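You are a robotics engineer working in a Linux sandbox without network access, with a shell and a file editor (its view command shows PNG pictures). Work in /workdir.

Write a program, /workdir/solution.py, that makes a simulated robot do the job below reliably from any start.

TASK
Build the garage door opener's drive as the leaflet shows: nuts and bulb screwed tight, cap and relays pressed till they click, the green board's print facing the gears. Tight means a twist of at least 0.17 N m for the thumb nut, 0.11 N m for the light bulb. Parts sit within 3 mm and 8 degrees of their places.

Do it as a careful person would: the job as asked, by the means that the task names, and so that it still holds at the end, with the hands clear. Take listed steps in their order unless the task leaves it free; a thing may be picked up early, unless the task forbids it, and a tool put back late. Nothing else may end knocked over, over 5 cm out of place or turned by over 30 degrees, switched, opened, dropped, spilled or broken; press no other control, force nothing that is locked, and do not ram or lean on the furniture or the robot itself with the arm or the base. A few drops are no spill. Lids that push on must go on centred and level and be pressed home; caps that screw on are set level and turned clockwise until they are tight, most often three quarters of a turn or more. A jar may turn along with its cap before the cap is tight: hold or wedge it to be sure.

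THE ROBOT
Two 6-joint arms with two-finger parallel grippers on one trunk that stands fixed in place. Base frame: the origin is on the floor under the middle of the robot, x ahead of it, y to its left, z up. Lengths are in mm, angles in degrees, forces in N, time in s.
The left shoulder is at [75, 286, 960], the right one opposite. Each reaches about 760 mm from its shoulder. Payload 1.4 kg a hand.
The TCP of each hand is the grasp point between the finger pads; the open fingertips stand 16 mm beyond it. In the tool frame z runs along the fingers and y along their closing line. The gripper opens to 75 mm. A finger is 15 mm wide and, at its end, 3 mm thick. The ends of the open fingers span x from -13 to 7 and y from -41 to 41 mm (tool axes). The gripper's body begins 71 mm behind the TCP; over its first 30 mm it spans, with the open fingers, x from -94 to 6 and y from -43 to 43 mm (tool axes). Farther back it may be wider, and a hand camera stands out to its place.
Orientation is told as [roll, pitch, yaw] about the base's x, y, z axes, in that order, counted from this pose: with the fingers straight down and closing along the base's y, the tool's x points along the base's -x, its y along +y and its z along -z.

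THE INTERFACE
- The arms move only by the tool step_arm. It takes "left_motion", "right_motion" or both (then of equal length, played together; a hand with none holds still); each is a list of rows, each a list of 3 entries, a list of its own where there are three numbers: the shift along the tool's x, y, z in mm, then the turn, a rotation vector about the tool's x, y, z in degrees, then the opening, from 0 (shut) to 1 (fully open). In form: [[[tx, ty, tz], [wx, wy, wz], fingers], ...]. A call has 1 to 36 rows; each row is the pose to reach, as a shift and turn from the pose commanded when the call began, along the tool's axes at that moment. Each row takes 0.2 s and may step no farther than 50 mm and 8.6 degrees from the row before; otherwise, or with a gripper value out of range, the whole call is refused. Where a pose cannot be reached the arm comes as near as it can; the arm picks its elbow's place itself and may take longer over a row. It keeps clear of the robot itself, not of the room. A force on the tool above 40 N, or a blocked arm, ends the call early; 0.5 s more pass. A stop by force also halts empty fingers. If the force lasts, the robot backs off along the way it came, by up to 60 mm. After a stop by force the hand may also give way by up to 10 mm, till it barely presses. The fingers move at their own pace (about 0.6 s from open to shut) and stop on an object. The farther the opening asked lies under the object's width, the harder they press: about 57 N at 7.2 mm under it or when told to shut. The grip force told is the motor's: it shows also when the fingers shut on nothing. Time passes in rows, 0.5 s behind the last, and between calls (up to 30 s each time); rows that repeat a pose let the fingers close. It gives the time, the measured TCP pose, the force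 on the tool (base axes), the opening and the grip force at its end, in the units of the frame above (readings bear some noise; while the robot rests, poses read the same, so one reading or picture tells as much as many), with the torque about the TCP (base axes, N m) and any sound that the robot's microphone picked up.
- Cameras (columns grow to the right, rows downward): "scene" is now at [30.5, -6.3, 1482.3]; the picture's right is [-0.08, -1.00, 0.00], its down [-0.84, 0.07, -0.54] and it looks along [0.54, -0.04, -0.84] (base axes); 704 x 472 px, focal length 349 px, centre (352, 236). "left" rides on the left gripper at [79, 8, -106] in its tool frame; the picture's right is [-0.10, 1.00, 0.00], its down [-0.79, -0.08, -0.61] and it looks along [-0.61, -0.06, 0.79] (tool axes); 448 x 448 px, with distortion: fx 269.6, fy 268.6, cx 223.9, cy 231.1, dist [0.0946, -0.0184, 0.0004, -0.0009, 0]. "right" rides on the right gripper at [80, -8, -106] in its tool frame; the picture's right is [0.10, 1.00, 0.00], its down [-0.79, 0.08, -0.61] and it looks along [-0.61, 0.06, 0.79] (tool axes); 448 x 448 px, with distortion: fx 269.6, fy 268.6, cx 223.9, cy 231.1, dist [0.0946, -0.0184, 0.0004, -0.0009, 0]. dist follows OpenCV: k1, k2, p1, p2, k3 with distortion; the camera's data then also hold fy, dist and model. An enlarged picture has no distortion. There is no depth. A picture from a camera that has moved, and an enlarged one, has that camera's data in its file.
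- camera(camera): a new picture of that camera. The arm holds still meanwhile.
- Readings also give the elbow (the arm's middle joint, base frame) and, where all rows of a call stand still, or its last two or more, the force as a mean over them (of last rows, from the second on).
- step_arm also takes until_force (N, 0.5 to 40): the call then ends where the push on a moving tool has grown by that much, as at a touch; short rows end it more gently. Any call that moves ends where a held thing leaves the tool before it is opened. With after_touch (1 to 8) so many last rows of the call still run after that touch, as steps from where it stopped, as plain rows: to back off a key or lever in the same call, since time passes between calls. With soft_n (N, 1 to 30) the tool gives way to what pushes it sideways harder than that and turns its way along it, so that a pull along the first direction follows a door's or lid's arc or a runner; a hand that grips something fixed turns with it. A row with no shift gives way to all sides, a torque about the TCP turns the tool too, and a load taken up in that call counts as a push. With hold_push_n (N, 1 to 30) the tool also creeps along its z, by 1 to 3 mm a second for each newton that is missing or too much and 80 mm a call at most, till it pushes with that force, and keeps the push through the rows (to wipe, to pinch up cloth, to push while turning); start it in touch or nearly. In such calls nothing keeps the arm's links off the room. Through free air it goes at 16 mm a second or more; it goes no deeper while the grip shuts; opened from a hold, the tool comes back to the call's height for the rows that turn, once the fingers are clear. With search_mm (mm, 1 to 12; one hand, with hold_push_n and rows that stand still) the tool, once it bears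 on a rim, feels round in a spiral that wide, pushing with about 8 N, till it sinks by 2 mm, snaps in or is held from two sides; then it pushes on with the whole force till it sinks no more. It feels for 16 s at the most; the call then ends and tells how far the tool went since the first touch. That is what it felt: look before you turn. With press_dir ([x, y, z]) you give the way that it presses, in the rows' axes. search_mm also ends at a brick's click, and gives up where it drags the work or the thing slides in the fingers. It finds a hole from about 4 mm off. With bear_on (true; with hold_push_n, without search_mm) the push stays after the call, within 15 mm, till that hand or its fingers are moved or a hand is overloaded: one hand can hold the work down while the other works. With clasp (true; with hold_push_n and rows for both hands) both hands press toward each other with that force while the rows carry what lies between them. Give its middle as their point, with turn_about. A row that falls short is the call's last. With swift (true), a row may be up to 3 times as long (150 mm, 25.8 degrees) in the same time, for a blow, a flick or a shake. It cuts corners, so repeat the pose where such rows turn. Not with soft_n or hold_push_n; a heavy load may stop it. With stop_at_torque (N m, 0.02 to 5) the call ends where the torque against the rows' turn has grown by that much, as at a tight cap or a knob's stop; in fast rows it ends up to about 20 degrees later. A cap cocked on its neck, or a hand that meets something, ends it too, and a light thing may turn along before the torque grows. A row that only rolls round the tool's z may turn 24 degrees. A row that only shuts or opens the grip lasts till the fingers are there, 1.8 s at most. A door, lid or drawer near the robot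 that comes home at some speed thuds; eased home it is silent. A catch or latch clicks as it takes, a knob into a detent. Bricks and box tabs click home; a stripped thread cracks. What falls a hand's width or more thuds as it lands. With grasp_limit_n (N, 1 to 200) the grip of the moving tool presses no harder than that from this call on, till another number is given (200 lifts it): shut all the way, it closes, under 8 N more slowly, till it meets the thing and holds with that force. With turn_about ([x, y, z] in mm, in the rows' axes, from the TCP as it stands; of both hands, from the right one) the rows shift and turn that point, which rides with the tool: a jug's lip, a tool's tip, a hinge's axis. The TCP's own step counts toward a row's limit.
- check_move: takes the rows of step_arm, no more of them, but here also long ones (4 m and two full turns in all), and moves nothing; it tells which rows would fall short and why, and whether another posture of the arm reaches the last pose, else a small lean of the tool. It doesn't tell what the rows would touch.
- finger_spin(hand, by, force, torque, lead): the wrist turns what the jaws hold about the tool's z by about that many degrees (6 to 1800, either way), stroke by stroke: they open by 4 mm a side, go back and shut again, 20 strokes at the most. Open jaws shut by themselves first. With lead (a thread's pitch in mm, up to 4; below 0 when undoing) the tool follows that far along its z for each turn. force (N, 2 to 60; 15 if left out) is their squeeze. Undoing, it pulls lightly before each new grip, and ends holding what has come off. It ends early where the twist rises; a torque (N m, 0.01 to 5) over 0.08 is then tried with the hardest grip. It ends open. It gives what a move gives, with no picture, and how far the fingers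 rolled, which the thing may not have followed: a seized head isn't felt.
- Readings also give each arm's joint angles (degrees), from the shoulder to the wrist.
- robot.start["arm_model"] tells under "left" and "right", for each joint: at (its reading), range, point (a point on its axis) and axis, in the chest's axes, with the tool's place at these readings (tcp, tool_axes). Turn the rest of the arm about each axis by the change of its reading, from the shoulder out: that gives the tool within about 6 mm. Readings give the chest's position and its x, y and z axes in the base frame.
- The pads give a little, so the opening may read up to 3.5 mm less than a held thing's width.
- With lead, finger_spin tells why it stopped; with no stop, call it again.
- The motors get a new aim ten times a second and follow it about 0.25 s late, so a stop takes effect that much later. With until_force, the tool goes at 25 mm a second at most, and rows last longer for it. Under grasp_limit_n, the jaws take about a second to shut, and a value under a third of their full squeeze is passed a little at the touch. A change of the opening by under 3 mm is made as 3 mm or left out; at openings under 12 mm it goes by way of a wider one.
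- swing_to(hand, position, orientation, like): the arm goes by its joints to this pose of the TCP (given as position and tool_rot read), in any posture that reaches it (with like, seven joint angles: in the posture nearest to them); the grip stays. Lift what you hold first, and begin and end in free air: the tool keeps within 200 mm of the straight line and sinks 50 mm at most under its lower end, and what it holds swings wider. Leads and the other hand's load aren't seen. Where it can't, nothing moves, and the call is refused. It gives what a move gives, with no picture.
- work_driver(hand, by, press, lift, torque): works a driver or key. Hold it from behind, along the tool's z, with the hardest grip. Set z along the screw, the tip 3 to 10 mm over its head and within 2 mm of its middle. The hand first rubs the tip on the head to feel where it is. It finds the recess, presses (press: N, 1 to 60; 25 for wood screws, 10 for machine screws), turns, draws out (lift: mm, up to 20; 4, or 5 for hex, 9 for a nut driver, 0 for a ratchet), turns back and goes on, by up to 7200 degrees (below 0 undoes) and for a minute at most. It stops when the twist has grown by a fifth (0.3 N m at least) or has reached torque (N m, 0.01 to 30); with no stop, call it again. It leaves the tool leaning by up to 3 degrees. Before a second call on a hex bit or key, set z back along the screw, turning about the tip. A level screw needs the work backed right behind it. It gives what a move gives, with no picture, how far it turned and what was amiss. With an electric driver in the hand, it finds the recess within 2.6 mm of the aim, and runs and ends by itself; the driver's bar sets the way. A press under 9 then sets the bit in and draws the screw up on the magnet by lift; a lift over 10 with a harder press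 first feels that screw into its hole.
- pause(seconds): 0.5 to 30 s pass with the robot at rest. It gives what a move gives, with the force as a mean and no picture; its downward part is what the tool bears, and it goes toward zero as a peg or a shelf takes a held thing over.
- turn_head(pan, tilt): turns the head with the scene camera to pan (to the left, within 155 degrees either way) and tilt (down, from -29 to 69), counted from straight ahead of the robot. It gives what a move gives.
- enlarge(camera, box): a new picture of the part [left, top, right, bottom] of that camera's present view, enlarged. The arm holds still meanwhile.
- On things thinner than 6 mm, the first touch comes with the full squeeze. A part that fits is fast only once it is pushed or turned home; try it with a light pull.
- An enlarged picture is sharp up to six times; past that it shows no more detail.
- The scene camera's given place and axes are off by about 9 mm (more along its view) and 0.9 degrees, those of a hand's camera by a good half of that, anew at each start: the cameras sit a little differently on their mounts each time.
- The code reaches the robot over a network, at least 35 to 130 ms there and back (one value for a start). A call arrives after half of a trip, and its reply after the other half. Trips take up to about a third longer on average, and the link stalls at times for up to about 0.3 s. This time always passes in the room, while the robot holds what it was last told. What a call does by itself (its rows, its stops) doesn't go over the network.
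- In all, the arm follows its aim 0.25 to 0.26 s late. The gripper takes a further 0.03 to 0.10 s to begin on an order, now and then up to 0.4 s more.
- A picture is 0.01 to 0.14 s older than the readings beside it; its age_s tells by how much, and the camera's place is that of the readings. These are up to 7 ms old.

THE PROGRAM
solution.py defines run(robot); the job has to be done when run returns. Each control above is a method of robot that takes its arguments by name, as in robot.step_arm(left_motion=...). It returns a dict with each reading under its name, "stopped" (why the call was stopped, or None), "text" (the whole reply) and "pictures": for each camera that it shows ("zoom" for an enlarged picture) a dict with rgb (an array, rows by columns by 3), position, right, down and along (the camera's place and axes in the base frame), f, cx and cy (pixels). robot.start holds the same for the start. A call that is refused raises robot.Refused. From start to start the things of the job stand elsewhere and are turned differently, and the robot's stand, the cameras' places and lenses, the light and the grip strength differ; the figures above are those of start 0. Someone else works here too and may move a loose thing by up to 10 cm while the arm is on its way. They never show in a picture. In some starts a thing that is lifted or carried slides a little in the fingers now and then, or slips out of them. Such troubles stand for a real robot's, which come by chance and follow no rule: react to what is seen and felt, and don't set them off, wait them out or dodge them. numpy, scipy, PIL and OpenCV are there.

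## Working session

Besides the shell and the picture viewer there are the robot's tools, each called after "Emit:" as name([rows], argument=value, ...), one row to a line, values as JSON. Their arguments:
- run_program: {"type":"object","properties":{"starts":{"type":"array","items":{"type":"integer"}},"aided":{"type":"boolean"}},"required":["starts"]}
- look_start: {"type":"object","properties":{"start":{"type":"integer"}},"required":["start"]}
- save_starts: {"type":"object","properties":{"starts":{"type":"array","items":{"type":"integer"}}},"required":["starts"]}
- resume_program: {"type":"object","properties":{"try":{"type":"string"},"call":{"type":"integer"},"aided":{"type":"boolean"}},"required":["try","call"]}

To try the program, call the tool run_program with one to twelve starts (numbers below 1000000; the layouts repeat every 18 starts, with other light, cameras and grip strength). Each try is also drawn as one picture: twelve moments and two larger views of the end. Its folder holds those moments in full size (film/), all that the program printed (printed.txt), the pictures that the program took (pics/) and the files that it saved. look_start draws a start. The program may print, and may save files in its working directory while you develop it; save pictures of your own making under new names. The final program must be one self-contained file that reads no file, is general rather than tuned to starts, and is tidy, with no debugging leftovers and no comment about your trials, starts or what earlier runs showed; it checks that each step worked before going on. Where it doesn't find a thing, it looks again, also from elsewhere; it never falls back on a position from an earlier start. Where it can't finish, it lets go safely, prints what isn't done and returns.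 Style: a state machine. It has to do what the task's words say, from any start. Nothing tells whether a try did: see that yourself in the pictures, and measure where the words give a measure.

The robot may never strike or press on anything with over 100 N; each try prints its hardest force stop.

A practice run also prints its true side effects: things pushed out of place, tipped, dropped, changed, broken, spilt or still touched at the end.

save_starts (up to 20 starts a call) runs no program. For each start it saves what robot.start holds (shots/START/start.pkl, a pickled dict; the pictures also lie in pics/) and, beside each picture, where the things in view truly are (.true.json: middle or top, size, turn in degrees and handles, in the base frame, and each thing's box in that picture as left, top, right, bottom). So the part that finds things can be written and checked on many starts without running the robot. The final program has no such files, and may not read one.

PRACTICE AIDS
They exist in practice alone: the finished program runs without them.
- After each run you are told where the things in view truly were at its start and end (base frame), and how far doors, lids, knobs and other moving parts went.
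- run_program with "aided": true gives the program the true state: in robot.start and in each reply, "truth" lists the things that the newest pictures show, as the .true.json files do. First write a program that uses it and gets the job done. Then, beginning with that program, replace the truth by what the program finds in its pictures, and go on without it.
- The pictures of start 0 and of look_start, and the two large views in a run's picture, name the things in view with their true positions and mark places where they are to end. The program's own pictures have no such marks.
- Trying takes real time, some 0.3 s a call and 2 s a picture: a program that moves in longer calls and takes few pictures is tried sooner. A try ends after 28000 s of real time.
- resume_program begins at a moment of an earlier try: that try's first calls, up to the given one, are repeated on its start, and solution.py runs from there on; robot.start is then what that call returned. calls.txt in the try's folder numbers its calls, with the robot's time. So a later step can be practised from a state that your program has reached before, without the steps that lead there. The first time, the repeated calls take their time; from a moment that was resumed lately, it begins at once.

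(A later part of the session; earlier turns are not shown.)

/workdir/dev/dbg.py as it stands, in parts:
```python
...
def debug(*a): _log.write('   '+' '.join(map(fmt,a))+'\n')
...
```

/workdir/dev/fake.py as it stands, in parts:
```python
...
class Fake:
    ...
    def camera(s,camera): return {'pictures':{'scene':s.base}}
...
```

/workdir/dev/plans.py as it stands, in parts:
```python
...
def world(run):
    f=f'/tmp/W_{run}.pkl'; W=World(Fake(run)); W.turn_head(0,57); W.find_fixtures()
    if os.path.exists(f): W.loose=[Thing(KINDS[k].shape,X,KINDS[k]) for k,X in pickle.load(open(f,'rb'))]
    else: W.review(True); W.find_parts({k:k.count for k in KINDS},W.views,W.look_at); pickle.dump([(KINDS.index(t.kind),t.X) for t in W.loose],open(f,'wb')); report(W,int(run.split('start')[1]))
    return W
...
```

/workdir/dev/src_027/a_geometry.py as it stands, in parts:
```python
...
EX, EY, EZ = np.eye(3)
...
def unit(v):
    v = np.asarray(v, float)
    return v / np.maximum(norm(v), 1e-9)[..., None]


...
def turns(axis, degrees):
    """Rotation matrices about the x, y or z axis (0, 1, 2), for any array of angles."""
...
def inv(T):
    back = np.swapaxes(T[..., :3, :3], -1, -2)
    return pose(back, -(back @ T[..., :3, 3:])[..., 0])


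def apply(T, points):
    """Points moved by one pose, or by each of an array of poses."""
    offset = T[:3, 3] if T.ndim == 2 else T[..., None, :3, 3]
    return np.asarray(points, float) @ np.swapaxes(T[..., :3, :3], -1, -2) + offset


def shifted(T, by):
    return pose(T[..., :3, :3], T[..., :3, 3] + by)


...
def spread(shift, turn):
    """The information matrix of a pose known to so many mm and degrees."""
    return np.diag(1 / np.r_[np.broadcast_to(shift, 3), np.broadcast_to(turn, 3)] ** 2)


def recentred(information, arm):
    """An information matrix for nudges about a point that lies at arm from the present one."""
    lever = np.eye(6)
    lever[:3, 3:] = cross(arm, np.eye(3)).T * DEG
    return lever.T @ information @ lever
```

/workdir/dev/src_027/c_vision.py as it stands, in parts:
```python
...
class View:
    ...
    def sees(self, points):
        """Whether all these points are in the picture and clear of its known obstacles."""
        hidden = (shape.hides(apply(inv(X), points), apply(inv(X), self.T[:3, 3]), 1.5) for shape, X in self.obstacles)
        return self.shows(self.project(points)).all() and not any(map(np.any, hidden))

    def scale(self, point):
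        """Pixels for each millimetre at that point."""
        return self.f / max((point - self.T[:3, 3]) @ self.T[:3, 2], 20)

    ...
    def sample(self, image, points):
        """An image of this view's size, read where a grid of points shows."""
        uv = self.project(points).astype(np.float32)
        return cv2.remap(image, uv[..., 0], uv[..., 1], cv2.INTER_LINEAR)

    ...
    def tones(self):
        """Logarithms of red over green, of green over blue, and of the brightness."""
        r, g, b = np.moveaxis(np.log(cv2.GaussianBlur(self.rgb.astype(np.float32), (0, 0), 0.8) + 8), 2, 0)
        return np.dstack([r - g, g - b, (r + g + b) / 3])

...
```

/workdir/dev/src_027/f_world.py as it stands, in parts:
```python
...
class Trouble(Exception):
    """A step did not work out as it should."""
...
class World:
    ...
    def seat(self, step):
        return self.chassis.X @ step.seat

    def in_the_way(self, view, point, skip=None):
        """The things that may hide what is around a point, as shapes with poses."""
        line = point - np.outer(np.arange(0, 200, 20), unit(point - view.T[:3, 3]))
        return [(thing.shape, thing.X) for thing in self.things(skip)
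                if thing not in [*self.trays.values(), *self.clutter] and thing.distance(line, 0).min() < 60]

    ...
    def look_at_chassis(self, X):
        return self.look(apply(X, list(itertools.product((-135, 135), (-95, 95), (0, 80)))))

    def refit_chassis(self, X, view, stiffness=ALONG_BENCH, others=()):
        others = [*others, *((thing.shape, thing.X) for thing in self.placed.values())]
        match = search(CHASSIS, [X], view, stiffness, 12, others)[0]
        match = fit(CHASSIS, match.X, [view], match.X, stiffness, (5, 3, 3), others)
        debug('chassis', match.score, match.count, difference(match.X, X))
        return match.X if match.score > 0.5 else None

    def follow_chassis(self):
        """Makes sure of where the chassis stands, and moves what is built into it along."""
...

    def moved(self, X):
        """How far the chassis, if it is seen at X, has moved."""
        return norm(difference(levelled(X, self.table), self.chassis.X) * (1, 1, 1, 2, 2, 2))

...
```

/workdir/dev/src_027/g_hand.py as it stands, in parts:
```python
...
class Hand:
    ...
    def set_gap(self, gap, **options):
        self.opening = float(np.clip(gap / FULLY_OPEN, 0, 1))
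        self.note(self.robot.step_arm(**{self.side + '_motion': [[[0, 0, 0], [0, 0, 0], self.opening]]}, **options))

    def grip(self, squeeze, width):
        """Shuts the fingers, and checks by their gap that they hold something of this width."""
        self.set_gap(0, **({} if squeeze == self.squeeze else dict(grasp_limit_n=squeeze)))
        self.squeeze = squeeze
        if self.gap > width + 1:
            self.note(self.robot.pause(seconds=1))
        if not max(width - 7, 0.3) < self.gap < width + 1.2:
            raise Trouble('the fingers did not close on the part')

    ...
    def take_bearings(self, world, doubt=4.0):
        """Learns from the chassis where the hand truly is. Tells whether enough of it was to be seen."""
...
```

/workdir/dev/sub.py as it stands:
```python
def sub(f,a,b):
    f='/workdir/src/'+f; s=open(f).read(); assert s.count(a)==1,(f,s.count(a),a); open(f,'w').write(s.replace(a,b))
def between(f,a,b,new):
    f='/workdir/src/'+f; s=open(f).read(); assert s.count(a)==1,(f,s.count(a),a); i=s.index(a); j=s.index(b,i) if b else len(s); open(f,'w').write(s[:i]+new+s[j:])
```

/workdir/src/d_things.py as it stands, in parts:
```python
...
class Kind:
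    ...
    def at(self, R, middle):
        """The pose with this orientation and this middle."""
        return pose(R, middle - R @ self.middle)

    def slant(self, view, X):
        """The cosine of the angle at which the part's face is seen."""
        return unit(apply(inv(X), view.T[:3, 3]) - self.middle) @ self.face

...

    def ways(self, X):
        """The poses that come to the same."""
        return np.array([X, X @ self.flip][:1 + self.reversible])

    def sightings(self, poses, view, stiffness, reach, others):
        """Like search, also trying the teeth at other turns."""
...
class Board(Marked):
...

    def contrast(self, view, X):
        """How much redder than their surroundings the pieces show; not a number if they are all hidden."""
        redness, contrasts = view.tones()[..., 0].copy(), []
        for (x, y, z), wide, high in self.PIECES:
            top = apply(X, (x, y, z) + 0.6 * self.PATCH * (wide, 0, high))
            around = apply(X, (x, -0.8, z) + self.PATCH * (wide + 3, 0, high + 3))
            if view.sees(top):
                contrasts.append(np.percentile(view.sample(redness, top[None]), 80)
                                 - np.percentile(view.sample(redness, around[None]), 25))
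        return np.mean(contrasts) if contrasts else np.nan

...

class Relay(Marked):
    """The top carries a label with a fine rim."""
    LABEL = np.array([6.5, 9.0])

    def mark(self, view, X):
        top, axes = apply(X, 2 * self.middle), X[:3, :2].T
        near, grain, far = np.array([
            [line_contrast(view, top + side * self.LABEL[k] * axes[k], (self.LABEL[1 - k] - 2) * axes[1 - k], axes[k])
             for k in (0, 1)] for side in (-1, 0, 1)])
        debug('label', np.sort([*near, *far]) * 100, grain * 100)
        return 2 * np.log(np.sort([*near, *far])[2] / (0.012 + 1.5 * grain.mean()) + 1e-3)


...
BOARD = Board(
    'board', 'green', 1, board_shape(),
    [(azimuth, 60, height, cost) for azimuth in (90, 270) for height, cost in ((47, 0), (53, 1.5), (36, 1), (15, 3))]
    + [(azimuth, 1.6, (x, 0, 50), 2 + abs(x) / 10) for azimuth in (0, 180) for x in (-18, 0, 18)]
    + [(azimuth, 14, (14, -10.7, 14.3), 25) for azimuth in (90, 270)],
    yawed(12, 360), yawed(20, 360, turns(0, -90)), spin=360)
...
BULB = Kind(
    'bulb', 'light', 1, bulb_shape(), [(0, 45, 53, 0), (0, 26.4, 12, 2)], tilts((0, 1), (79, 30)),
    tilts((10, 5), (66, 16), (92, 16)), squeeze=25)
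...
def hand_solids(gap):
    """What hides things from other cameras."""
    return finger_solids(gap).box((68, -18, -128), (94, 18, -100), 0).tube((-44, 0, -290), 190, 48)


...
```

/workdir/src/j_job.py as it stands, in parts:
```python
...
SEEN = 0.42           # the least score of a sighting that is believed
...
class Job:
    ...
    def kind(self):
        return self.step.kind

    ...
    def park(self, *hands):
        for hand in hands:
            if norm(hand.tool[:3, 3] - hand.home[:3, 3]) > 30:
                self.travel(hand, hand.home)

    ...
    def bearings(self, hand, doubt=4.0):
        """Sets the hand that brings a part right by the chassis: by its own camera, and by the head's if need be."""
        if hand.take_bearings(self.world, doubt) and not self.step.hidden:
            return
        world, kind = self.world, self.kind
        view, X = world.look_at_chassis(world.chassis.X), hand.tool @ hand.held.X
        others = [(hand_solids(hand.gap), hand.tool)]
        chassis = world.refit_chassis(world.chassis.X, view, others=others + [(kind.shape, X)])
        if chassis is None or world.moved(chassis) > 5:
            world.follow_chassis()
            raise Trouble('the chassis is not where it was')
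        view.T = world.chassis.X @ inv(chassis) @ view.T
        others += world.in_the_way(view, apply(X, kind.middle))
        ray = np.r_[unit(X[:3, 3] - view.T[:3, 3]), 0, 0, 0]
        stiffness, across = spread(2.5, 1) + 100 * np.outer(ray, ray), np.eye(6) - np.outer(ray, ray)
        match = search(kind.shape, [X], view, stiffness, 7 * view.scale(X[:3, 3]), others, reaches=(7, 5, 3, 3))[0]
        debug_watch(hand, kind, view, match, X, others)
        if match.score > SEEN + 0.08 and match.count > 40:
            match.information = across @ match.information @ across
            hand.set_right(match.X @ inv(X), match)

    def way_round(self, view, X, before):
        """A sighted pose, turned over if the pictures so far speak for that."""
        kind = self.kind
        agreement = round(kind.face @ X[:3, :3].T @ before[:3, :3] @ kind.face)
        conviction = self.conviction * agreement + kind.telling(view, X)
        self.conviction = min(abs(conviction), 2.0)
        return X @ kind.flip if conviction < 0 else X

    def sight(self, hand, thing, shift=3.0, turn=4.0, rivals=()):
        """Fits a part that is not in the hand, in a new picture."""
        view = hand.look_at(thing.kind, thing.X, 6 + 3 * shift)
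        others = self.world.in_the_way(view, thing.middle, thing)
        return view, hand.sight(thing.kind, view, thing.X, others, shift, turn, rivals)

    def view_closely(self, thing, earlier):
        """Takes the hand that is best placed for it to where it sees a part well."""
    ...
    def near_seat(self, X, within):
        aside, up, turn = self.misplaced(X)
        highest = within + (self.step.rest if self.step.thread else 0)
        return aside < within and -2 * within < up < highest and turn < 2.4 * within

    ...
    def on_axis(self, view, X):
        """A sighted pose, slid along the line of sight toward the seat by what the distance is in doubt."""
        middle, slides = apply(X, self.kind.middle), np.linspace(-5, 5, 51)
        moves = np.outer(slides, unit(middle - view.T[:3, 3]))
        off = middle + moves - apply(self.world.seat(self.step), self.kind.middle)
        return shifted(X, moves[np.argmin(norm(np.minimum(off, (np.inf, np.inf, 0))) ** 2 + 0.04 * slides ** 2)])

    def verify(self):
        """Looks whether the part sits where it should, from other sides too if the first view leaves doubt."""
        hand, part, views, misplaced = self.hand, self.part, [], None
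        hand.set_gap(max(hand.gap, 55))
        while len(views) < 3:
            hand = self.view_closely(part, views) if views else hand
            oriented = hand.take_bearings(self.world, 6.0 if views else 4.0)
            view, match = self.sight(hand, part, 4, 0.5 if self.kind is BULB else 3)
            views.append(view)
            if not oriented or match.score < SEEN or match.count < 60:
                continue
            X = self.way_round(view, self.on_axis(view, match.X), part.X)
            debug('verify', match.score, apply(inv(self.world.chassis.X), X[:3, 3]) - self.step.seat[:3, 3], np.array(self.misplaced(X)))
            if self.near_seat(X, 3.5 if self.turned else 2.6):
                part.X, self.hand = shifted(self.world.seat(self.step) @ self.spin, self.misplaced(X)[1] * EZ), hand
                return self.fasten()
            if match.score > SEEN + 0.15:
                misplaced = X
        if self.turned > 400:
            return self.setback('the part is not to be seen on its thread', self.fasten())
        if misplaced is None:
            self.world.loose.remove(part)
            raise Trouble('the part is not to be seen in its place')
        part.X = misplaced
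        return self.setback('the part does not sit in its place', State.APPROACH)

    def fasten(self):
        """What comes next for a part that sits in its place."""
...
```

```bash
cd /workdir; sed -n 1,140p src/c_vision.py; sed -n 288,302p src/j_job.py; cat dev/dbg.py | sed -n 1,140p
```

```text
# ---------------------------------------------------------------------------------------------
# Vision: shapes are matched to the edges in pictures
# ---------------------------------------------------------------------------------------------
CHANNELS = np.array([[0.33, 0.34, 0.33], [0.7, -0.7, 0], [0.3, 0.3, -0.6]], np.float32)


class View:
    """A picture without distortion, the camera's pose T, the pixels that are free to be used, and the hue that the
    bench's wood has in this camera."""

    def __init__(self, picture, steady=True, wood=None):
        self.rgb, self.steady, self.wood = np.asarray(picture['rgb']), steady, wood
        self.f, self.centre = picture['f'], np.array([picture['cx'], picture['cy']]) - 0.5
        along = unit(picture['along'])
        right = unit(cross(picture['down'], along))
        self.T = pose(np.c_[right, cross(along, right), along], picture['position'])
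        self.soft = cv2.GaussianBlur(cv2.transform(self.rgb.astype(np.float32), CHANNELS), (0, 0), 0.7)
        self.free = np.ones(self.rgb.shape[:2], np.uint8)
        self.glare = cv2.erode(np.uint8(self.rgb.min(2) > 244), np.ones((5, 5), np.uint8))
        self.fields, self.obstacles = {}, []

    def project(self, points):
        local = (points - self.T[:3, 3]) @ self.T[:3, :3]
        return local[..., :2] / np.maximum(local[..., 2:], 1) * self.f + self.centre

    def ray(self, uv):
        uv = (np.asarray(uv, float) - self.centre) / self.f
        return unit(np.concatenate([uv, np.ones_like(uv[..., :1])], -1) @ self.T[:3, :3].T)

    def on_level(self, uv, z):
        ray = self.ray(uv)
        return self.T[:3, 3] + ray * ((z - self.T[2, 3]) / np.minimum(ray[..., 2:], -0.05))

    def shows(self, uv, border=3):
        inside = np.all((uv > border) & (uv < np.array(self.free.shape[::-1]) - 1 - border), 1)
        inside[inside] = self.free[uv[inside, 1].astype(int), uv[inside, 0].astype(int)] > 0
        return inside

    def sees(self, points):
        """Whether all these points are in the picture and clear of its known obstacles."""
        hidden = (shape.hides(apply(inv(X), points), apply(inv(X), self.T[:3, 3]), 1.5) for shape, X in self.obstacles)
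        return self.shows(self.project(points)).all() and not any(map(np.any, hidden))

    def scale(self, point):
        """Pixels for each millimetre at that point."""
        return self.f / max((point - self.T[:3, 3]) @ self.T[:3, 2], 20)

    def scale_on_level(self, z):
        return self.scale(self.on_level(self.pixels()[self.free > 0].mean(0), z))

    def sample(self, image, points):
        """An image of this view's size, read where a grid of points shows."""
        uv = self.project(points).astype(np.float32)
        return cv2.remap(image, uv[..., 0], uv[..., 1], cv2.INTER_LINEAR)

    def pixels(self):
        return np.dstack(np.indices(self.free.shape)[::-1])

    def silhouette(self, shape, X, grow=0):
        mask = np.zeros_like(self.free)
        for points in shape.hulls():
            corners = np.rint(self.project(apply(X, points)).clip(-9999, 9999)).astype(np.int32)
            cv2.fillConvexPoly(mask, cv2.convexHull(corners), 1)
        return cv2.dilate(mask, np.ones((2 * grow + 1, 2 * grow + 1), np.uint8))

    def tones(self):
        """Logarithms of red over green, of green over blue, and of the brightness."""
        r, g, b = np.moveaxis(np.log(cv2.GaussianBlur(self.rgb.astype(np.float32), (0, 0), 0.8) + 8), 2, 0)
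        return np.dstack([r - g, g - b, (r + g + b) / 3])

    def colours(self):
        """Masks of the parts' colours, judged against the wood's."""
        tones = self.tones()
        a, b, light = np.moveaxis(tones - np.float32([*self.wood, np.percentile(tones[..., 2], 70)]), 2, 0)
        yellow = (b - 1.8 * a > 0.33) & (a > -0.25) & (b > 0.05)
        red, green, blue = a - b > 0.55, (a < -0.3) & (b > -0.15), b < -0.55
        grey = (b < -0.14) & ~(red | green | blue)
        return dict(yellow=yellow, red=red, green=green, blue=blue, light=grey & (light > -0.65),
                    dark=grey & (light < -0.6), orange=(a + b > 0.3 - 0.25 * light) & (b > 0.12) & ~yellow)

    def edge_field(self, blur):
        """Edge directions as doubled angles, so that parallel edges add up and crossing ones cancel."""
        if blur not in self.fields:
            gx, gy = (cv2.Sobel(self.soft, cv2.CV_32F, *order, scale=1 / 8) for order in ((1, 0), (0, 1)))
            xx, yy, xy = (gx * gx).sum(2), (gy * gy).sum(2), (gx * gy).sum(2)
            faint = (0.035 * (self.soft[..., 0] + 40)) ** 2
            field = np.dstack([xx - yy, 2 * xy]) * (self.free / (xx + yy + faint))[..., None]
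            self.fields[blur] = cv2.GaussianBlur(field, (0, 0), blur) * np.float32(np.sqrt(1 + blur ** 2 / 1.5))
        return self.fields[blur]

    def edges_across(self, uv, normal, reach):
        """The offsets and strengths of the four best edges along each normal."""
        steps = np.arange(-reach - 2, reach + 3, dtype=np.float32)
        strip = 0
        for side in (-1.3, 0, 1.3):
            x = uv[:, :1] + steps * normal[:, :1] + side * normal[:, 1:]
            y = uv[:, 1:] + steps * normal[:, 1:] - side * normal[:, :1]
            strip = strip + cv2.remap(self.soft, x.astype(np.float32), y.astype(np.float32), cv2.INTER_LINEAR,
                                      borderMode=cv2.BORDER_REPLICATE) / 3
        slope = np.sqrt(np.sum((strip[:, 2:] - strip[:, :-2]) ** 2, 2)) / 2
        before, here, after = slope[:, :-2], slope[:, 1:-1], slope[:, 2:]
        offset = steps[2:-2] + 0.5 * (after - before) / np.maximum(2 * here - before - after, 1e-6)
        faint = 0.03 * (strip[:, 2:-2, 0] + 40)
        strength = np.where((here > before) & (here >= after), here ** 2 / (here ** 2 + faint ** 2), 0)
        best = np.argsort(-strength * (1 + here / 500), 1)[:, :4]
        return np.clip(np.take_along_axis(offset, best, 1), -99, 99), np.take_along_axis(strength, best, 1)


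def seen_edges(shape, X, view, others=(), most=900):
    """Which samples of the shape's outline the view shows, with their pixels, normals and weights."""
    eye = apply(inv(X), view.T[:3, 3])
    rows = shape.outline(eye)
    points = apply(X, rows[:, :3])
    uv = view.project(points)
    keep = np.flatnonzero(view.shows(uv) & (rows[:, 6] > 0) & ((points - view.T[:3, 3]) @ view.T[:3, 2] > 20))
    if len(keep) > 2 * most:
        keep = keep[(np.arange(2 * most) * 0.6180339 % 1 * len(keep)).astype(int)]
    keep = keep[~shape.hides(rows[keep, :3], eye)]
    for other, T in others:
        back = inv(T)
        keep = keep[~other.hides(apply(back, points[keep]), apply(back, view.T[:3, 3]), 0.3)]
    tangent = unit(view.project(points[keep] + 0.1 * rows[keep, 3:6] @ X[:3, :3].T) - uv[keep])
    return keep, uv[keep], tangent[:, ::-1] * (1, -1), rows[keep, 6]


def best_shift(view, uv, normal, weight, reach, blur=2.0):
    """The shift in pixels that lays these edge samples best on the picture's edges, and its score."""
    if len(uv) < 10:
        return np.zeros(2), 0.0
    low = np.floor(uv.min(0)).astype(int)
    at = np.rint(uv).astype(int) - low
    stencil = np.zeros((at[:, 1].max() + 1, at[:, 0].max() + 1, 2), np.float32)
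    np.add.at(stencil, (at[:, 1], at[:, 0]), weight[:, None] * np.c_[
        normal[:, 0] ** 2 - normal[:, 1] ** 2, 2 * normal[:, 0] * normal[:, 1]])
    field = cv2.copyMakeBorder(view.edge_field(blur), *[reach] * 4, cv2.BORDER_CONSTANT)
    field = field[low[1]:low[1] + stencil.shape[0] + 2 * reach, low[0]:low[0] + stencil.shape[1] + 2 * reach]
    scores = cv2.matchTemplate(field, stencil, cv2.TM_CCORR) / weight.sum()
    _, score, _, where = cv2.minMaxLoc(scores)
    return np.array(where, float) - reach, score

        return hand.held is not None and hand.gap > max(0.3, self.width - 9)

    def check_hold(self, hand, thorough=False):
        """Looks how the part sits in the fingers, if the view is free; tells by how far its ends have moved in them."""
        if not self.has_part(hand):
            raise Trouble('the part has left the fingers')
        kind, X = self.kind, hand.tool @ hand.held.X
        point, axis = apply(hand.tool, GRIP_POINT), hand.tool[:3, 1]
        view = hand.look_at(kind, X, 14)
        others = self.world.in_the_way(view, apply(X, kind.middle))
        free, shown = (len(seen_edges(kind.shape, X, view, hand.in_the_way() + more)[0]) for more in ([], others))
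        if shown < 0.7 * free:
            debug('hidden', shown, free)
            return 0.0
        swung = [([turned(X, axis * a, point)], 3, -0.01) for a in (-8, -4, 4, 8)]
# debugging hooks (development only)
_log=open('log.txt','a',buffering=1); _n=[0]; _print=print; _job=[None]
def fmt(x):
    if isinstance(x,np.ndarray): return '['+' '.join(f'{a:.1f}' if abs(x).max()>1.001 else f'{a:.2f}' for a in x.ravel())+']'
    return f'{x:.2f}' if isinstance(x,(float,np.floating)) else str(x)
def debug(*a): _log.write('   '+' '.join(map(fmt,a))+'\n')
def print(*a): debug('!!',*a); _print(*map(fmt,a))
T0=time.time(); LIMIT=[1800]
class Late(BaseException): pass
def debug_state(job,state):
    if time.time()-T0>LIMIT[0]: raise Late()
    _job[0]=job; _log.write(f"{state.name} {job.step.name if job.step else ''} t={max(h.reply['clock'] for h in job.hands):.0f} call={getattr(job.world.robot,'n',0)} cpu={time.process_time():.0f}\n")
    if state.name in('NEXT','INSPECT','CARRY','SCREW'): save_state(job,state)
def overlay(view,shape,X,others=()):
    im=view.rgb.copy(); _,uv,n,w=seen_edges(shape,X,view,others,most=3000)
    for u in uv: cv2.circle(im,tuple(np.rint(u*8).astype(int)),5,(255,0,255),-1,cv2.LINE_AA,3)
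    return im
def snap(tag,view,im,data):
    _n[0]+=1; os.makedirs('dbg',exist_ok=True); cv2.putText(im,f'{_n[0]} {tag}',(3,14),0,.5,(0,255,255),1,cv2.LINE_AA)
    cv2.imwrite(f'dbg/{_n[0]:03d}.jpg',im[...,::-1]); pickle.dump(dict(tag=tag,pic=getattr(_job[0].world.robot,'npic',0),T=view.T,**data),open(f'dbg/{_n[0]:03d}.pkl','wb')); return _n[0]
def debug_sight(hand,kind,view,match,X):
    n=snap(f'{kind.name} {match.score:.2f}',view,overlay(view,kind.shape,match.X,hand.in_the_way()),dict(kind=kind.name,X=match.X,X0=X,tool=hand.tool,gap=hand.gap,score=match.score,held=hand.held is not None))
    debug(f'#{n} sight',hand.side[0],match.score,int(match.count),apply(match.X,kind.middle)-apply(X,kind.middle),'turn',round(float(angle(match.X[:3,2],X[:3,2])),1))
def debug_bearings(hand,view,match,d):
    n=snap(f'chassis {match.score:.2f}',view,overlay(view,CHASSIS,match.X,hand.in_the_way()),dict(X=match.X,q=hand.q,tool=hand.tool,gap=hand.gap))
    debug(f'#{n} bearings',hand.side[0],match.score,int(match.count),d)
def debug_watch(hand,kind,view,match,X,others):
    n=snap(f'watch {match.score:.2f}',view,overlay(view,kind.shape,match.X,others),dict(kind=kind.name,X=match.X,X0=X,tool=hand.tool,gap=hand.gap))
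    debug(f'#{n} watch',hand.side[0],match.score,int(match.count),difference(match.X,X))
class Counted:
    def __init__(s,robot,n=0): s.r=robot; s.n=n; s.npic=0; s.start=robot.start; s.Refused=robot.Refused
    def __getattr__(s,k):
        f=getattr(s.r,k)
        def g(**a):
            s.n+=1; r=f(**a)
            if k in('enlarge','camera'): s.npic=s.n
            extra=[l for l in r['text'].splitlines() if not l.startswith(('clock','left','right','chest','head pan'))] if k in('step_arm','swing_to','finger_spin','pause') else []
            extra=[l for l in extra if not l.startswith('stops so far')]
            if extra: debug('TEXT',' / '.join(extra)[:300])
            return r
        return g
class _P(pickle.Pickler):
    def persistent_id(s,o):
        if isinstance(o,Counted): return 'robot'
        if isinstance(o,Kind): return ('k',KINDS.index(o))
        if isinstance(o,Step): return ('s',STEPS.index(o))
        if isinstance(o,Plan): return 'plan'
        if isinstance(o,Shape):
            for i,k in enumerate(KINDS):
                if k.shape is o: return ('h',i)
            if o is CHASSIS: return 'chassis'
def save_state(job,state):
    os.makedirs('st',exist_ok=True)
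    cam=job.world.camera; cam.fields={}; cam.soft=None
    with open(f'st/{job.world.robot.n}.pkl','wb') as f: _P(f).dump(({k:v for k,v in job.__dict__.items() if not callable(v)},state.name))
def load_state(robot,path):
    class U(pickle.Unpickler):
        def persistent_load(s,p):
            if p=='robot': return robot
            if p=='plan': return None
            if p=='chassis': return CHASSIS
            return {'k':lambda i:KINDS[i],'s':lambda i:STEPS[i],'h':lambda i:KINDS[i].shape}[p[0]](p[1])
    d,state=U(open(path,'rb')).load(); job=Job.__new__(Job); job.__dict__.update(d); robot.n=int(os.path.basename(path)[:-4])
    job.__dict__.setdefault('turned',0.0); job.__dict__.setdefault('visits',0); job.__dict__.setdefault('family',0)
    for v in job.world.views: v.wood=job.world.wood
    for h in job.hands:
        e=h.calibration.errors; h.linkage.__dict__.setdefault('offsets',np.zeros(6))
        if len(e)==15: h.calibration.errors=np.r_[e[:9],0,0,e[9:]]
    if job.step: job.plan=Plan(job.world,job.hands,job.step)
    return job,State[state]
def debug_found(kind,found):
    m=max([f[0] for f in found],default=0)
    if m<.85 or getattr(_job[0],'step',None): debug('found',kind.name,np.array([f[0] for f in found]+[0]),*([max(found,key=lambda f:f[0])[1][:3,3]] if found else []))
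def debug_follow(hand,q):
    if abs(hand.q-q).max()>1: debug('lag',hand.side[0],hand.q-q)
def dev_run(robot,only=None,resume=None,skip=True,limit=1800,troubles=2,ghosts=False):
    "runs the job; a failed step is skipped so that later ones get tried"
    global print
    LIMIT[0]=limit; Job.TROUBLES_PER_STEP=troubles; R=Counted(robot); out=[]; print=lambda *a:(debug('!!',*a),out.append(' '.join(map(fmt,a))))
    if resume: job,state=load_state(R,resume)
    else: job,state=Job(R),State.SURVEY
    _job[0]=job; nxt=job.next; failed=[]
    def next_():
        while only and job.todo and not only(job.todo[0]):
            st=job.todo.pop(0); job.skipped=getattr(job,'skipped',[])+[st]
        r=nxt()
        if ghosts and r is State.LOCATE: ghost(job)
        return r
    job.next=next_; job.missing=lambda:collections.Counter(s.kind for s in job.todo+getattr(job,'skipped',[]))-collections.Counter(t.kind for t in job.world.loose)
    try:
        while True:
            job.run(state)
            if not(skip and job.todo and job.step): break
            failed.append(job.todo.pop(0).name); state=State.NEXT
            if STEPS.index(job.step)<8: job.todo=[s for s in job.todo if STEPS.index(s)>11]
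    except Late: debug('LATE'); _print('late at',job.step.name)
    except Exception:
        import traceback; debug(traceback.format_exc()); _print(traceback.format_exc()[-500:])
    _print('failed:',failed,'troubles:',len([o for o in out if ': ' in o and 'not done' not in o]))
def debug_search(world,view,kind):
    im=view.rgb.copy(); im[view.free==0]//=3
    for t in world.loose:
        if t.kind is kind:
            for u in seen_edges(t.shape,t.X,view,most=3000)[1]: cv2.circle(im,tuple(np.rint(u*8).astype(int)),5,(255,0,255),-1,cv2.LINE_AA,3)
    n=snap(f'search {kind.name}',view,im,dict(kind=kind.name,wood=view.wood)); debug(f'#{n} search',view.wood,world.wood,[t.middle.round() for t in world.loose if t.kind is kind])

def ghost(job):
    "how well an empty seat passes for a full one"
    g=Thing(job.kind.shape,job.world.seat(job.step),job.kind); views=[]
    try:
        for k in range(2):
            hand=job.view_closely(g,views); hand.take_bearings(job.world,6.0)
            view,m=job.sight(hand,g,4,3); views.append(view)
            debug('GHOST',job.kind.name,m.score,int(m.count),np.array(job.misplaced(job.on_axis(view,m.X))))
    except Trouble as e: debug('GHOST',e)
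```

```bash
cd /workdir; n=$(wc -l < runs/027_start96/calls.txt); echo $n; sed -n "$((n-75)),$((n-5))p" runs/027_start96/calls.txt | cut -c1-170; grep -h "stroke" runs/026_start8[46]/log.txt | head -70 | awk '{printf "%s %s %s %s | ", $2,$3,$4,$5} END{print ""}'
```

```text
1061
986 1760.3 s step_arm
987 1761.8 s step_arm
988 1761.8 s enlarge
989 1763.7 s step_arm
990 1763.8 s enlarge
991 1764.6 s step_arm
992 1765.6 s step_arm
993 1767.2 s pause
994 1768.1 s step_arm
995 1769.7 s step_arm
996 1770.7 s step_arm
997 1770.8 s enlarge
998 1770.9 s enlarge
999 1772.8 s step_arm
1000 1774.3 s step_arm
1001 1774.3 s enlarge
1002 1776.0 s step_arm
1003 1776.1 s enlarge
1004 1776.9 s step_arm
1005 1778.1 s step_arm
1006 1785.3 s step_arm
1007 1786.5 s step_arm
1008 1787.4 s step_arm
1009 1791.8 s step_arm
1010 1792.8 s step_arm
1011 1800.0 s step_arm
1012 1800.8 s swing_to
1013 1801.8 s step_arm
1014 1805.8 s step_arm
1015 1806.7 s step_arm
1016 1812.3 s step_arm
1017 1813.1 s swing_to
1018 1814.1 s step_arm
1019 1818.6 s step_arm
1020 1819.6 s step_arm
1021 1824.2 s step_arm
1022 1824.9 s swing_to
1023 1825.7 s step_arm
1024 1830.7 s step_arm
1025 1831.7 s step_arm
1026 1836.9 s step_arm
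1027 1837.7 s swing_to
1028 1838.6 s step_arm
1029 1843.2 s step_arm
1030 1844.0 s swing_to
1031 1845.2 s step_arm
1032 1851.1 s step_arm
1033 1851.8 s swing_to
1034 1852.6 s step_arm
1035 1857.2 s step_arm
1036 1858.1 s step_arm
1037 1863.8 s step_arm
1038 1864.6 s swing_to
1039 1865.6 s step_arm
1040 1869.0 s step_arm
1041 1869.9 s step_arm
1042 1876.6 s step_arm
1043 1877.4 s swing_to
1044 1878.3 s step_arm
1045 1882.5 s step_arm
1046 1883.5 s step_arm
1047 1888.8 s step_arm
1048 1889.5 s swing_to
1049 1890.5 s step_arm
1050 1893.9 s step_arm
1051 1894.8 s step_arm
1052 1899.4 s step_arm
1053 1900.2 s swing_to
1054 1901.1 s step_arm
1055 1904.7 s step_arm
1056 1905.9 s step_arm
44.00 False 17 0.08 | 44.00 False 17 0.05 | 44.00 False 17 0.09 | 44.00 False 17 0.01 | 44.00 False 17 0.06 | 44.00 False 17 0.02 | 44.00 False 17 0.04 | 44.00 False 17 0.07 | 44.00 False 17 0.04 | 44.00 False 17 0.05 | 44.00 False 17 -0.01 | 44.00 False 17 0.10 | 44.00 False 17 0.02 | 44.00 False 17 0.07 | 44.00 False 17 0.06 | 44.00 False 17 0.07 | 44.00 False 17 0.06 | 44.00 False 17 0.05 | 44.00 True 2 0.00 | 44.00 True 0 -0.07 | 44.00 False 19 0.06 | 44.00 False 19 0.03 | 44.00 False 19 0.03 | 44.00 False 19 0.01 | 44.00 False 19 0.08 | 44.00 False 19 0.01 | 44.00 False 19 -0.01 | 44.00 False 19 0.03 | 44.00 False 19 0.06 | 44.00 False 19 0.06 | 44.00 False 19 0.05 | 44.00 False 19 0.03 | 44.00 False 19 0.02 | 48.98 False 19 0.03 | 55.58 False 19 0.02 | 62.18 False 19 0.04 | 66.00 True 3 -0.08 | 66.00 True 0 -0.05 | 14.00 False 11 0.09 | 14.00 False 11 0.07 | 14.00 False 11 0.05 | 14.00 False 11 0.06 | 14.00 False 11 0.08 | 14.00 False 11 0.06 | 14.00 False 11 0.04 | 14.00 False 11 0.05 | 14.00 False 11 0.07 | 14.00 False 11 0.03 | 14.00 False 11 0.08 | 14.00 True 9 -0.08 | 14.00 True 1 -0.15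 | 44.00 False 19 0.03 | 44.00 False 19 0.06 | 44.00 False 19 0.00 | 44.00 False 19 0.08 | 44.00 False 19 0.06 | 44.00 False 19 0.01 | 44.00 False 19 0.03 | 44.00 False 19 0.04 | 44.00 False 19 -0.03 | 44.00 False 19 0.06 | 44.00 False 19 0.06 | 44.00 False 19 0.03 | 44.00 False 19 0.01 | 44.00 False 19 0.05 | 44.00 False 19 0.07 | 44.00 False 19 0.07 | 45.41 True 3 0.04 | 46.45 True 0 0.00 | 44.00 False 17 0.05 | 
```

```bash
cd /workdir/dev; export OMP_NUM_THREADS=1; python - <<'E'
from sub import *
sub('d_things.py','''    def ways(self, X):''','''    def righted(self, view, X):
        """The pose, turned about the part's face if the picture plainly asks for that."""
        return X

    def ways(self, X):''')
between('d_things.py','    def contrast(self, view, X):','class Relay(Marked):','''    def contrast(self, view, X, percentile, fewest):
        """How much redder than their surroundings the pieces show; not a number if too few of them are in view."""
        redness, contrasts = view.tones()[..., 0].copy(), []
        for (x, y, z), wide, high in self.PIECES:
            top = apply(X, (x, y, z) + 0.6 * self.PATCH * (wide, 0, high))
            around = apply(X, (x, -0.8, z) + self.PATCH * (wide + 3, 0, high + 3))
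            if view.sees(top):
                contrasts.append(np.percentile(view.sample(redness, top[None]), percentile)
                                 - np.percentile(view.sample(redness, around[None]), 25))
        return np.mean(contrasts) if len(contrasts) >= fewest else np.nan

    def mark(self, view, X):
        shown = np.nan_to_num((self.contrast(view, X, 80, 1) - 0.27) / 0.1)
        return shown if self.slant(view, X) > 0.5 else max(shown, 0.0)

    def righted(self, view, X):
        if self.slant(view, X) < 0:
            return self.righted(view, X @ self.flip) @ self.flip
        poses = X @ self.at(turns(1, np.arange(0, 360, 90)), self.middle)
        contrasts = np.array([self.contrast(view, way, 30, 3) for way in poses])
        debug('righted', self.slant(view, X), contrasts)
        plain = (contrasts > 0.35) & (contrasts > contrasts[0] + 0.1) & (self.slant(view, X) > 0.45)
        return poses[np.argmax(np.where(plain, contrasts, 0))]


''')
sub('j_job.py','''        kind = self.kind
        agreement = round(''','''        kind, X = self.kind, self.kind.righted(view, X)
        agreement = round(''')
sub('j_job.py','hand.gap > max(0.3, self.width - 9)','hand.gap > self.width - 9')
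sub('g_hand.py','max(width - 7, 0.3)','max(width - 7, 0.2)')
E
sed -n '/^class Board/,/^class Relay/p' ../src/d_things.py; cat sub.py; grep -n "has_part" ../src/*.py; cat ../runs/027_start104/printed.txt
```

```text
class Board(Marked):
    """The printed side carries pieces that are not green: each has a middle, half a width and half a height."""
    face = -EY
    PIECES = [((14, -7.6, 14.3), 7, 7), ((-8, -3.5, 14), 11, 5), ((-14, -2.5, 28), 5, 3.5),
              ((12.8, -4.4, 28.6), 3.6, 3.6), ((0, -0.8, 46), 15, 3.5)]
    PATCH = np.array([(x, 0, z) for x in np.linspace(-1, 1, 15) for z in np.linspace(-1, 1, 15)])

    @property
    def flip(self):
        return self.spin(180)

    def contrast(self, view, X, percentile, fewest):
        """How much redder than their surroundings the pieces show; not a number if too few of them are in view."""
        redness, contrasts = view.tones()[..., 0].copy(), []
        for (x, y, z), wide, high in self.PIECES:
            top = apply(X, (x, y, z) + 0.6 * self.PATCH * (wide, 0, high))
            around = apply(X, (x, -0.8, z) + self.PATCH * (wide + 3, 0, high + 3))
            if view.sees(top):
                contrasts.append(np.percentile(view.sample(redness, top[None]), percentile)
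                                 - np.percentile(view.sample(redness, around[None]), 25))
        return np.mean(contrasts) if len(contrasts) >= fewest else np.nan

    def mark(self, view, X):
        shown = np.nan_to_num((self.contrast(view, X, 80, 1) - 0.27) / 0.1)
        return shown if self.slant(view, X) > 0.5 else max(shown, 0.0)

    def righted(self, view, X):
        if self.slant(view, X) < 0:
            return self.righted(view, X @ self.flip) @ self.flip
        poses = X @ self.at(turns(1, np.arange(0, 360, 90)), self.middle)
        contrasts = np.array([self.contrast(view, way, 30, 3) for way in poses])
        debug('righted', self.slant(view, X), contrasts)
        plain = (contrasts > 0.35) & (contrasts > contrasts[0] + 0.1) & (self.slant(view, X) > 0.45)
        return poses[np.argmax(np.where(plain, contrasts, 0))]


class Relay(Marked):
def sub(f,a,b):
    f='/workdir/src/'+f; s=open(f).read(); assert s.count(a)==1,(f,s.count(a),a); open(f,'w').write(s.replace(a,b))
def between(f,a,b,new):
    f='/workdir/src/'+f; s=open(f).read(); assert s.count(a)==1,(f,s.count(a),a); i=s.index(a); j=s.index(b,i) if b else len(s); open(f,'w').write(s[:i]+new+s[j:])
../src/j_job.py:287:    def has_part(self, hand):
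../src/j_job.py:292:        if not self.has_part(hand):
../src/j_job.py:632:            if not self.has_part(hand):
../src/j_job.py:642:        if self.hand and self.hand.held and not self.has_part(self.hand) and self.part not in self.world.loose:
limit gear: the part is no longer where it was
board: the fingers did not close on the part
board: the part has left the fingers
board: the part is not where it seemed to be
board: the part is not where it seemed to be
board: the part is not to be seen
board: the fingers did not close on the part
board: the part is not where it seemed to be
board: the part is not to be seen
board: the part is not to be seen
board: the part is not to be seen
board: the part is not to be seen
not done: board, capacitor, first relay, second relay, bulb
```

```bash
cd /workdir/dev; export OMP_NUM_THREADS=1; python - <<'E'
from sub import *
# head view set right by the chassis
sub('f_world.py','''    def moved(self, X):''','''    def look_into_chassis(self, others=()):
        """A picture of the chassis, with the camera's pose set right by it."""
        view = self.look_at_chassis(self.chassis.X)
        X = self.refit_chassis(self.chassis.X, view, others=others)
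        if X is None or self.moved(X) > 5:
            self.follow_chassis()
            raise Trouble('the chassis is not where it was')
        view.T = self.chassis.X @ inv(X) @ view.T
        return view

    def moved(self, X):''')
between('j_job.py','''        world, kind = self.world, self.kind
        view, X = world.look_at_chassis''','''        ray = np.r_[unit(X''','''        kind, X, others = self.kind, hand.tool @ hand.held.X, [(hand_solids(hand.gap), hand.tool)]
        view = self.world.look_into_chassis(others + [(kind.shape, X)])
        others += self.world.in_the_way(view, apply(X, kind.middle))
''')
between('j_job.py','    def verify(self):','''        if self.turned > 400:''','''    def looks_at_seat(self):
        """Yields pictures of the seat from one side after another, each with the part's fit if that is believed.
        The board's print shows best to the head's camera."""
        hand, part, views = self.hand, self.part, []
        hand.set_gap(max(hand.gap, 55))
        if self.kind is BOARD:
            self.park(*self.hands)
            view = self.world.look_into_chassis()
            view.obstacles = self.world.in_the_way(view, part.middle, part)
            stiffness = recentred(spread(2.5, 2), part.X[:3, 3] - part.middle)
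            match = BOARD.sightings([part.X], view, stiffness, 8 * view.scale(part.middle), view.obstacles)[0]
            views.append(view)
            if match.score > SEEN + 0.1:
                yield view, match
        for _ in range(3):
            hand = self.view_closely(part, views) if views else hand
            oriented = hand.take_bearings(self.world, 6.0 if views else 4.0)
            view, match = self.sight(hand, part, 4, 0.5 if self.kind is BULB else 3)
            views.append(view)
            if oriented and match.score > SEEN and match.count >= 60:
                self.hand = hand
                yield view, match

    def verify(self):
        """Looks whether the part sits where it should, from other sides too if the first view leaves doubt."""
        part, misplaced = self.part, None
        for view, match in self.looks_at_seat():
            X = self.way_round(view, self.on_axis(view, match.X), part.X)
            debug('verify', match.score, apply(inv(self.world.chassis.X), X[:3, 3]) - self.step.seat[:3, 3], np.array(self.misplaced(X)))
            if self.near_seat(X, 3.5 if self.turned else 2.6):
                part.X = shifted(self.world.seat(self.step) @ self.spin, self.misplaced(X)[1] * EZ)
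                return self.fasten()
            if self.misplaced(X)[2] > 45 and self.conviction > 0.6:
                misplaced = X
                break
            if match.score > SEEN + 0.15:
                misplaced = X
''')
E
sed -n '/    def looks_at_seat/,/    def come_over/p' ../src/j_job.py
```

```text
    def looks_at_seat(self):
        """Yields pictures of the seat from one side after another, each with the part's fit if that is believed.
        The board's print shows best to the head's camera."""
        hand, part, views = self.hand, self.part, []
        hand.set_gap(max(hand.gap, 55))
        if self.kind is BOARD:
            self.park(*self.hands)
            view = self.world.look_into_chassis()
            view.obstacles = self.world.in_the_way(view, part.middle, part)
            stiffness = recentred(spread(2.5, 2), part.X[:3, 3] - part.middle)
            match = BOARD.sightings([part.X], view, stiffness, 8 * view.scale(part.middle), view.obstacles)[0]
            views.append(view)
            if match.score > SEEN + 0.1:
                yield view, match
        for _ in range(3):
            hand = self.view_closely(part, views) if views else hand
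            oriented = hand.take_bearings(self.world, 6.0 if views else 4.0)
            view, match = self.sight(hand, part, 4, 0.5 if self.kind is BULB else 3)
            views.append(view)
            if oriented and match.score > SEEN and match.count >= 60:
                self.hand = hand
                yield view, match

    def verify(self):
        """Looks whether the part sits where it should, from other sides too if the first view leaves doubt."""
        part, misplaced = self.part, None
        for view, match in self.looks_at_seat():
            X = self.way_round(view, self.on_axis(view, match.X), part.X)
            debug('verify', match.score, apply(inv(self.world.chassis.X), X[:3, 3]) - self.step.seat[:3, 3], np.array(self.misplaced(X)))
            if self.near_seat(X, 3.5 if self.turned else 2.6):
                part.X = shifted(self.world.seat(self.step) @ self.spin, self.misplaced(X)[1] * EZ)
                return self.fasten()
            if self.misplaced(X)[2] > 45 and self.conviction > 0.6:
                misplaced = X
                break
            if match.score > SEEN + 0.15:
                misplaced = X
        if self.turned > 400:
            return self.setback('the part is not to be seen on its thread', self.fasten())
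        if misplaced is None:
            self.world.loose.remove(part)
            raise Trouble('the part is not to be seen in its place')
        part.X = misplaced
        return self.setback('the part does not sit in its place', State.APPROACH)

    def fasten(self):
        """What comes next for a part that sits in its place."""
        step = self.step
        if step.thread and (not self.fastened or self.misplaced(self.part.X)[1] > 1 + 0.7 * step.thread.lead):
            if self.fastened or self.turned > 720 * (1 + step.rest / step.thread.lead):
                self.fastened = False
                return self.setback('the part has not screwed home', State.SCREW)
            return State.SCREW
        if step.click and not self.fastened:
            return State.PUSH
        self.world.loose.remove(self.part)
        self.part.X = self.world.seat(step) @ self.spin
        self.world.placed[step] = self.part
        self.todo.remove(step)
        return State.NEXT

    def come_over(self, hand, T):
```

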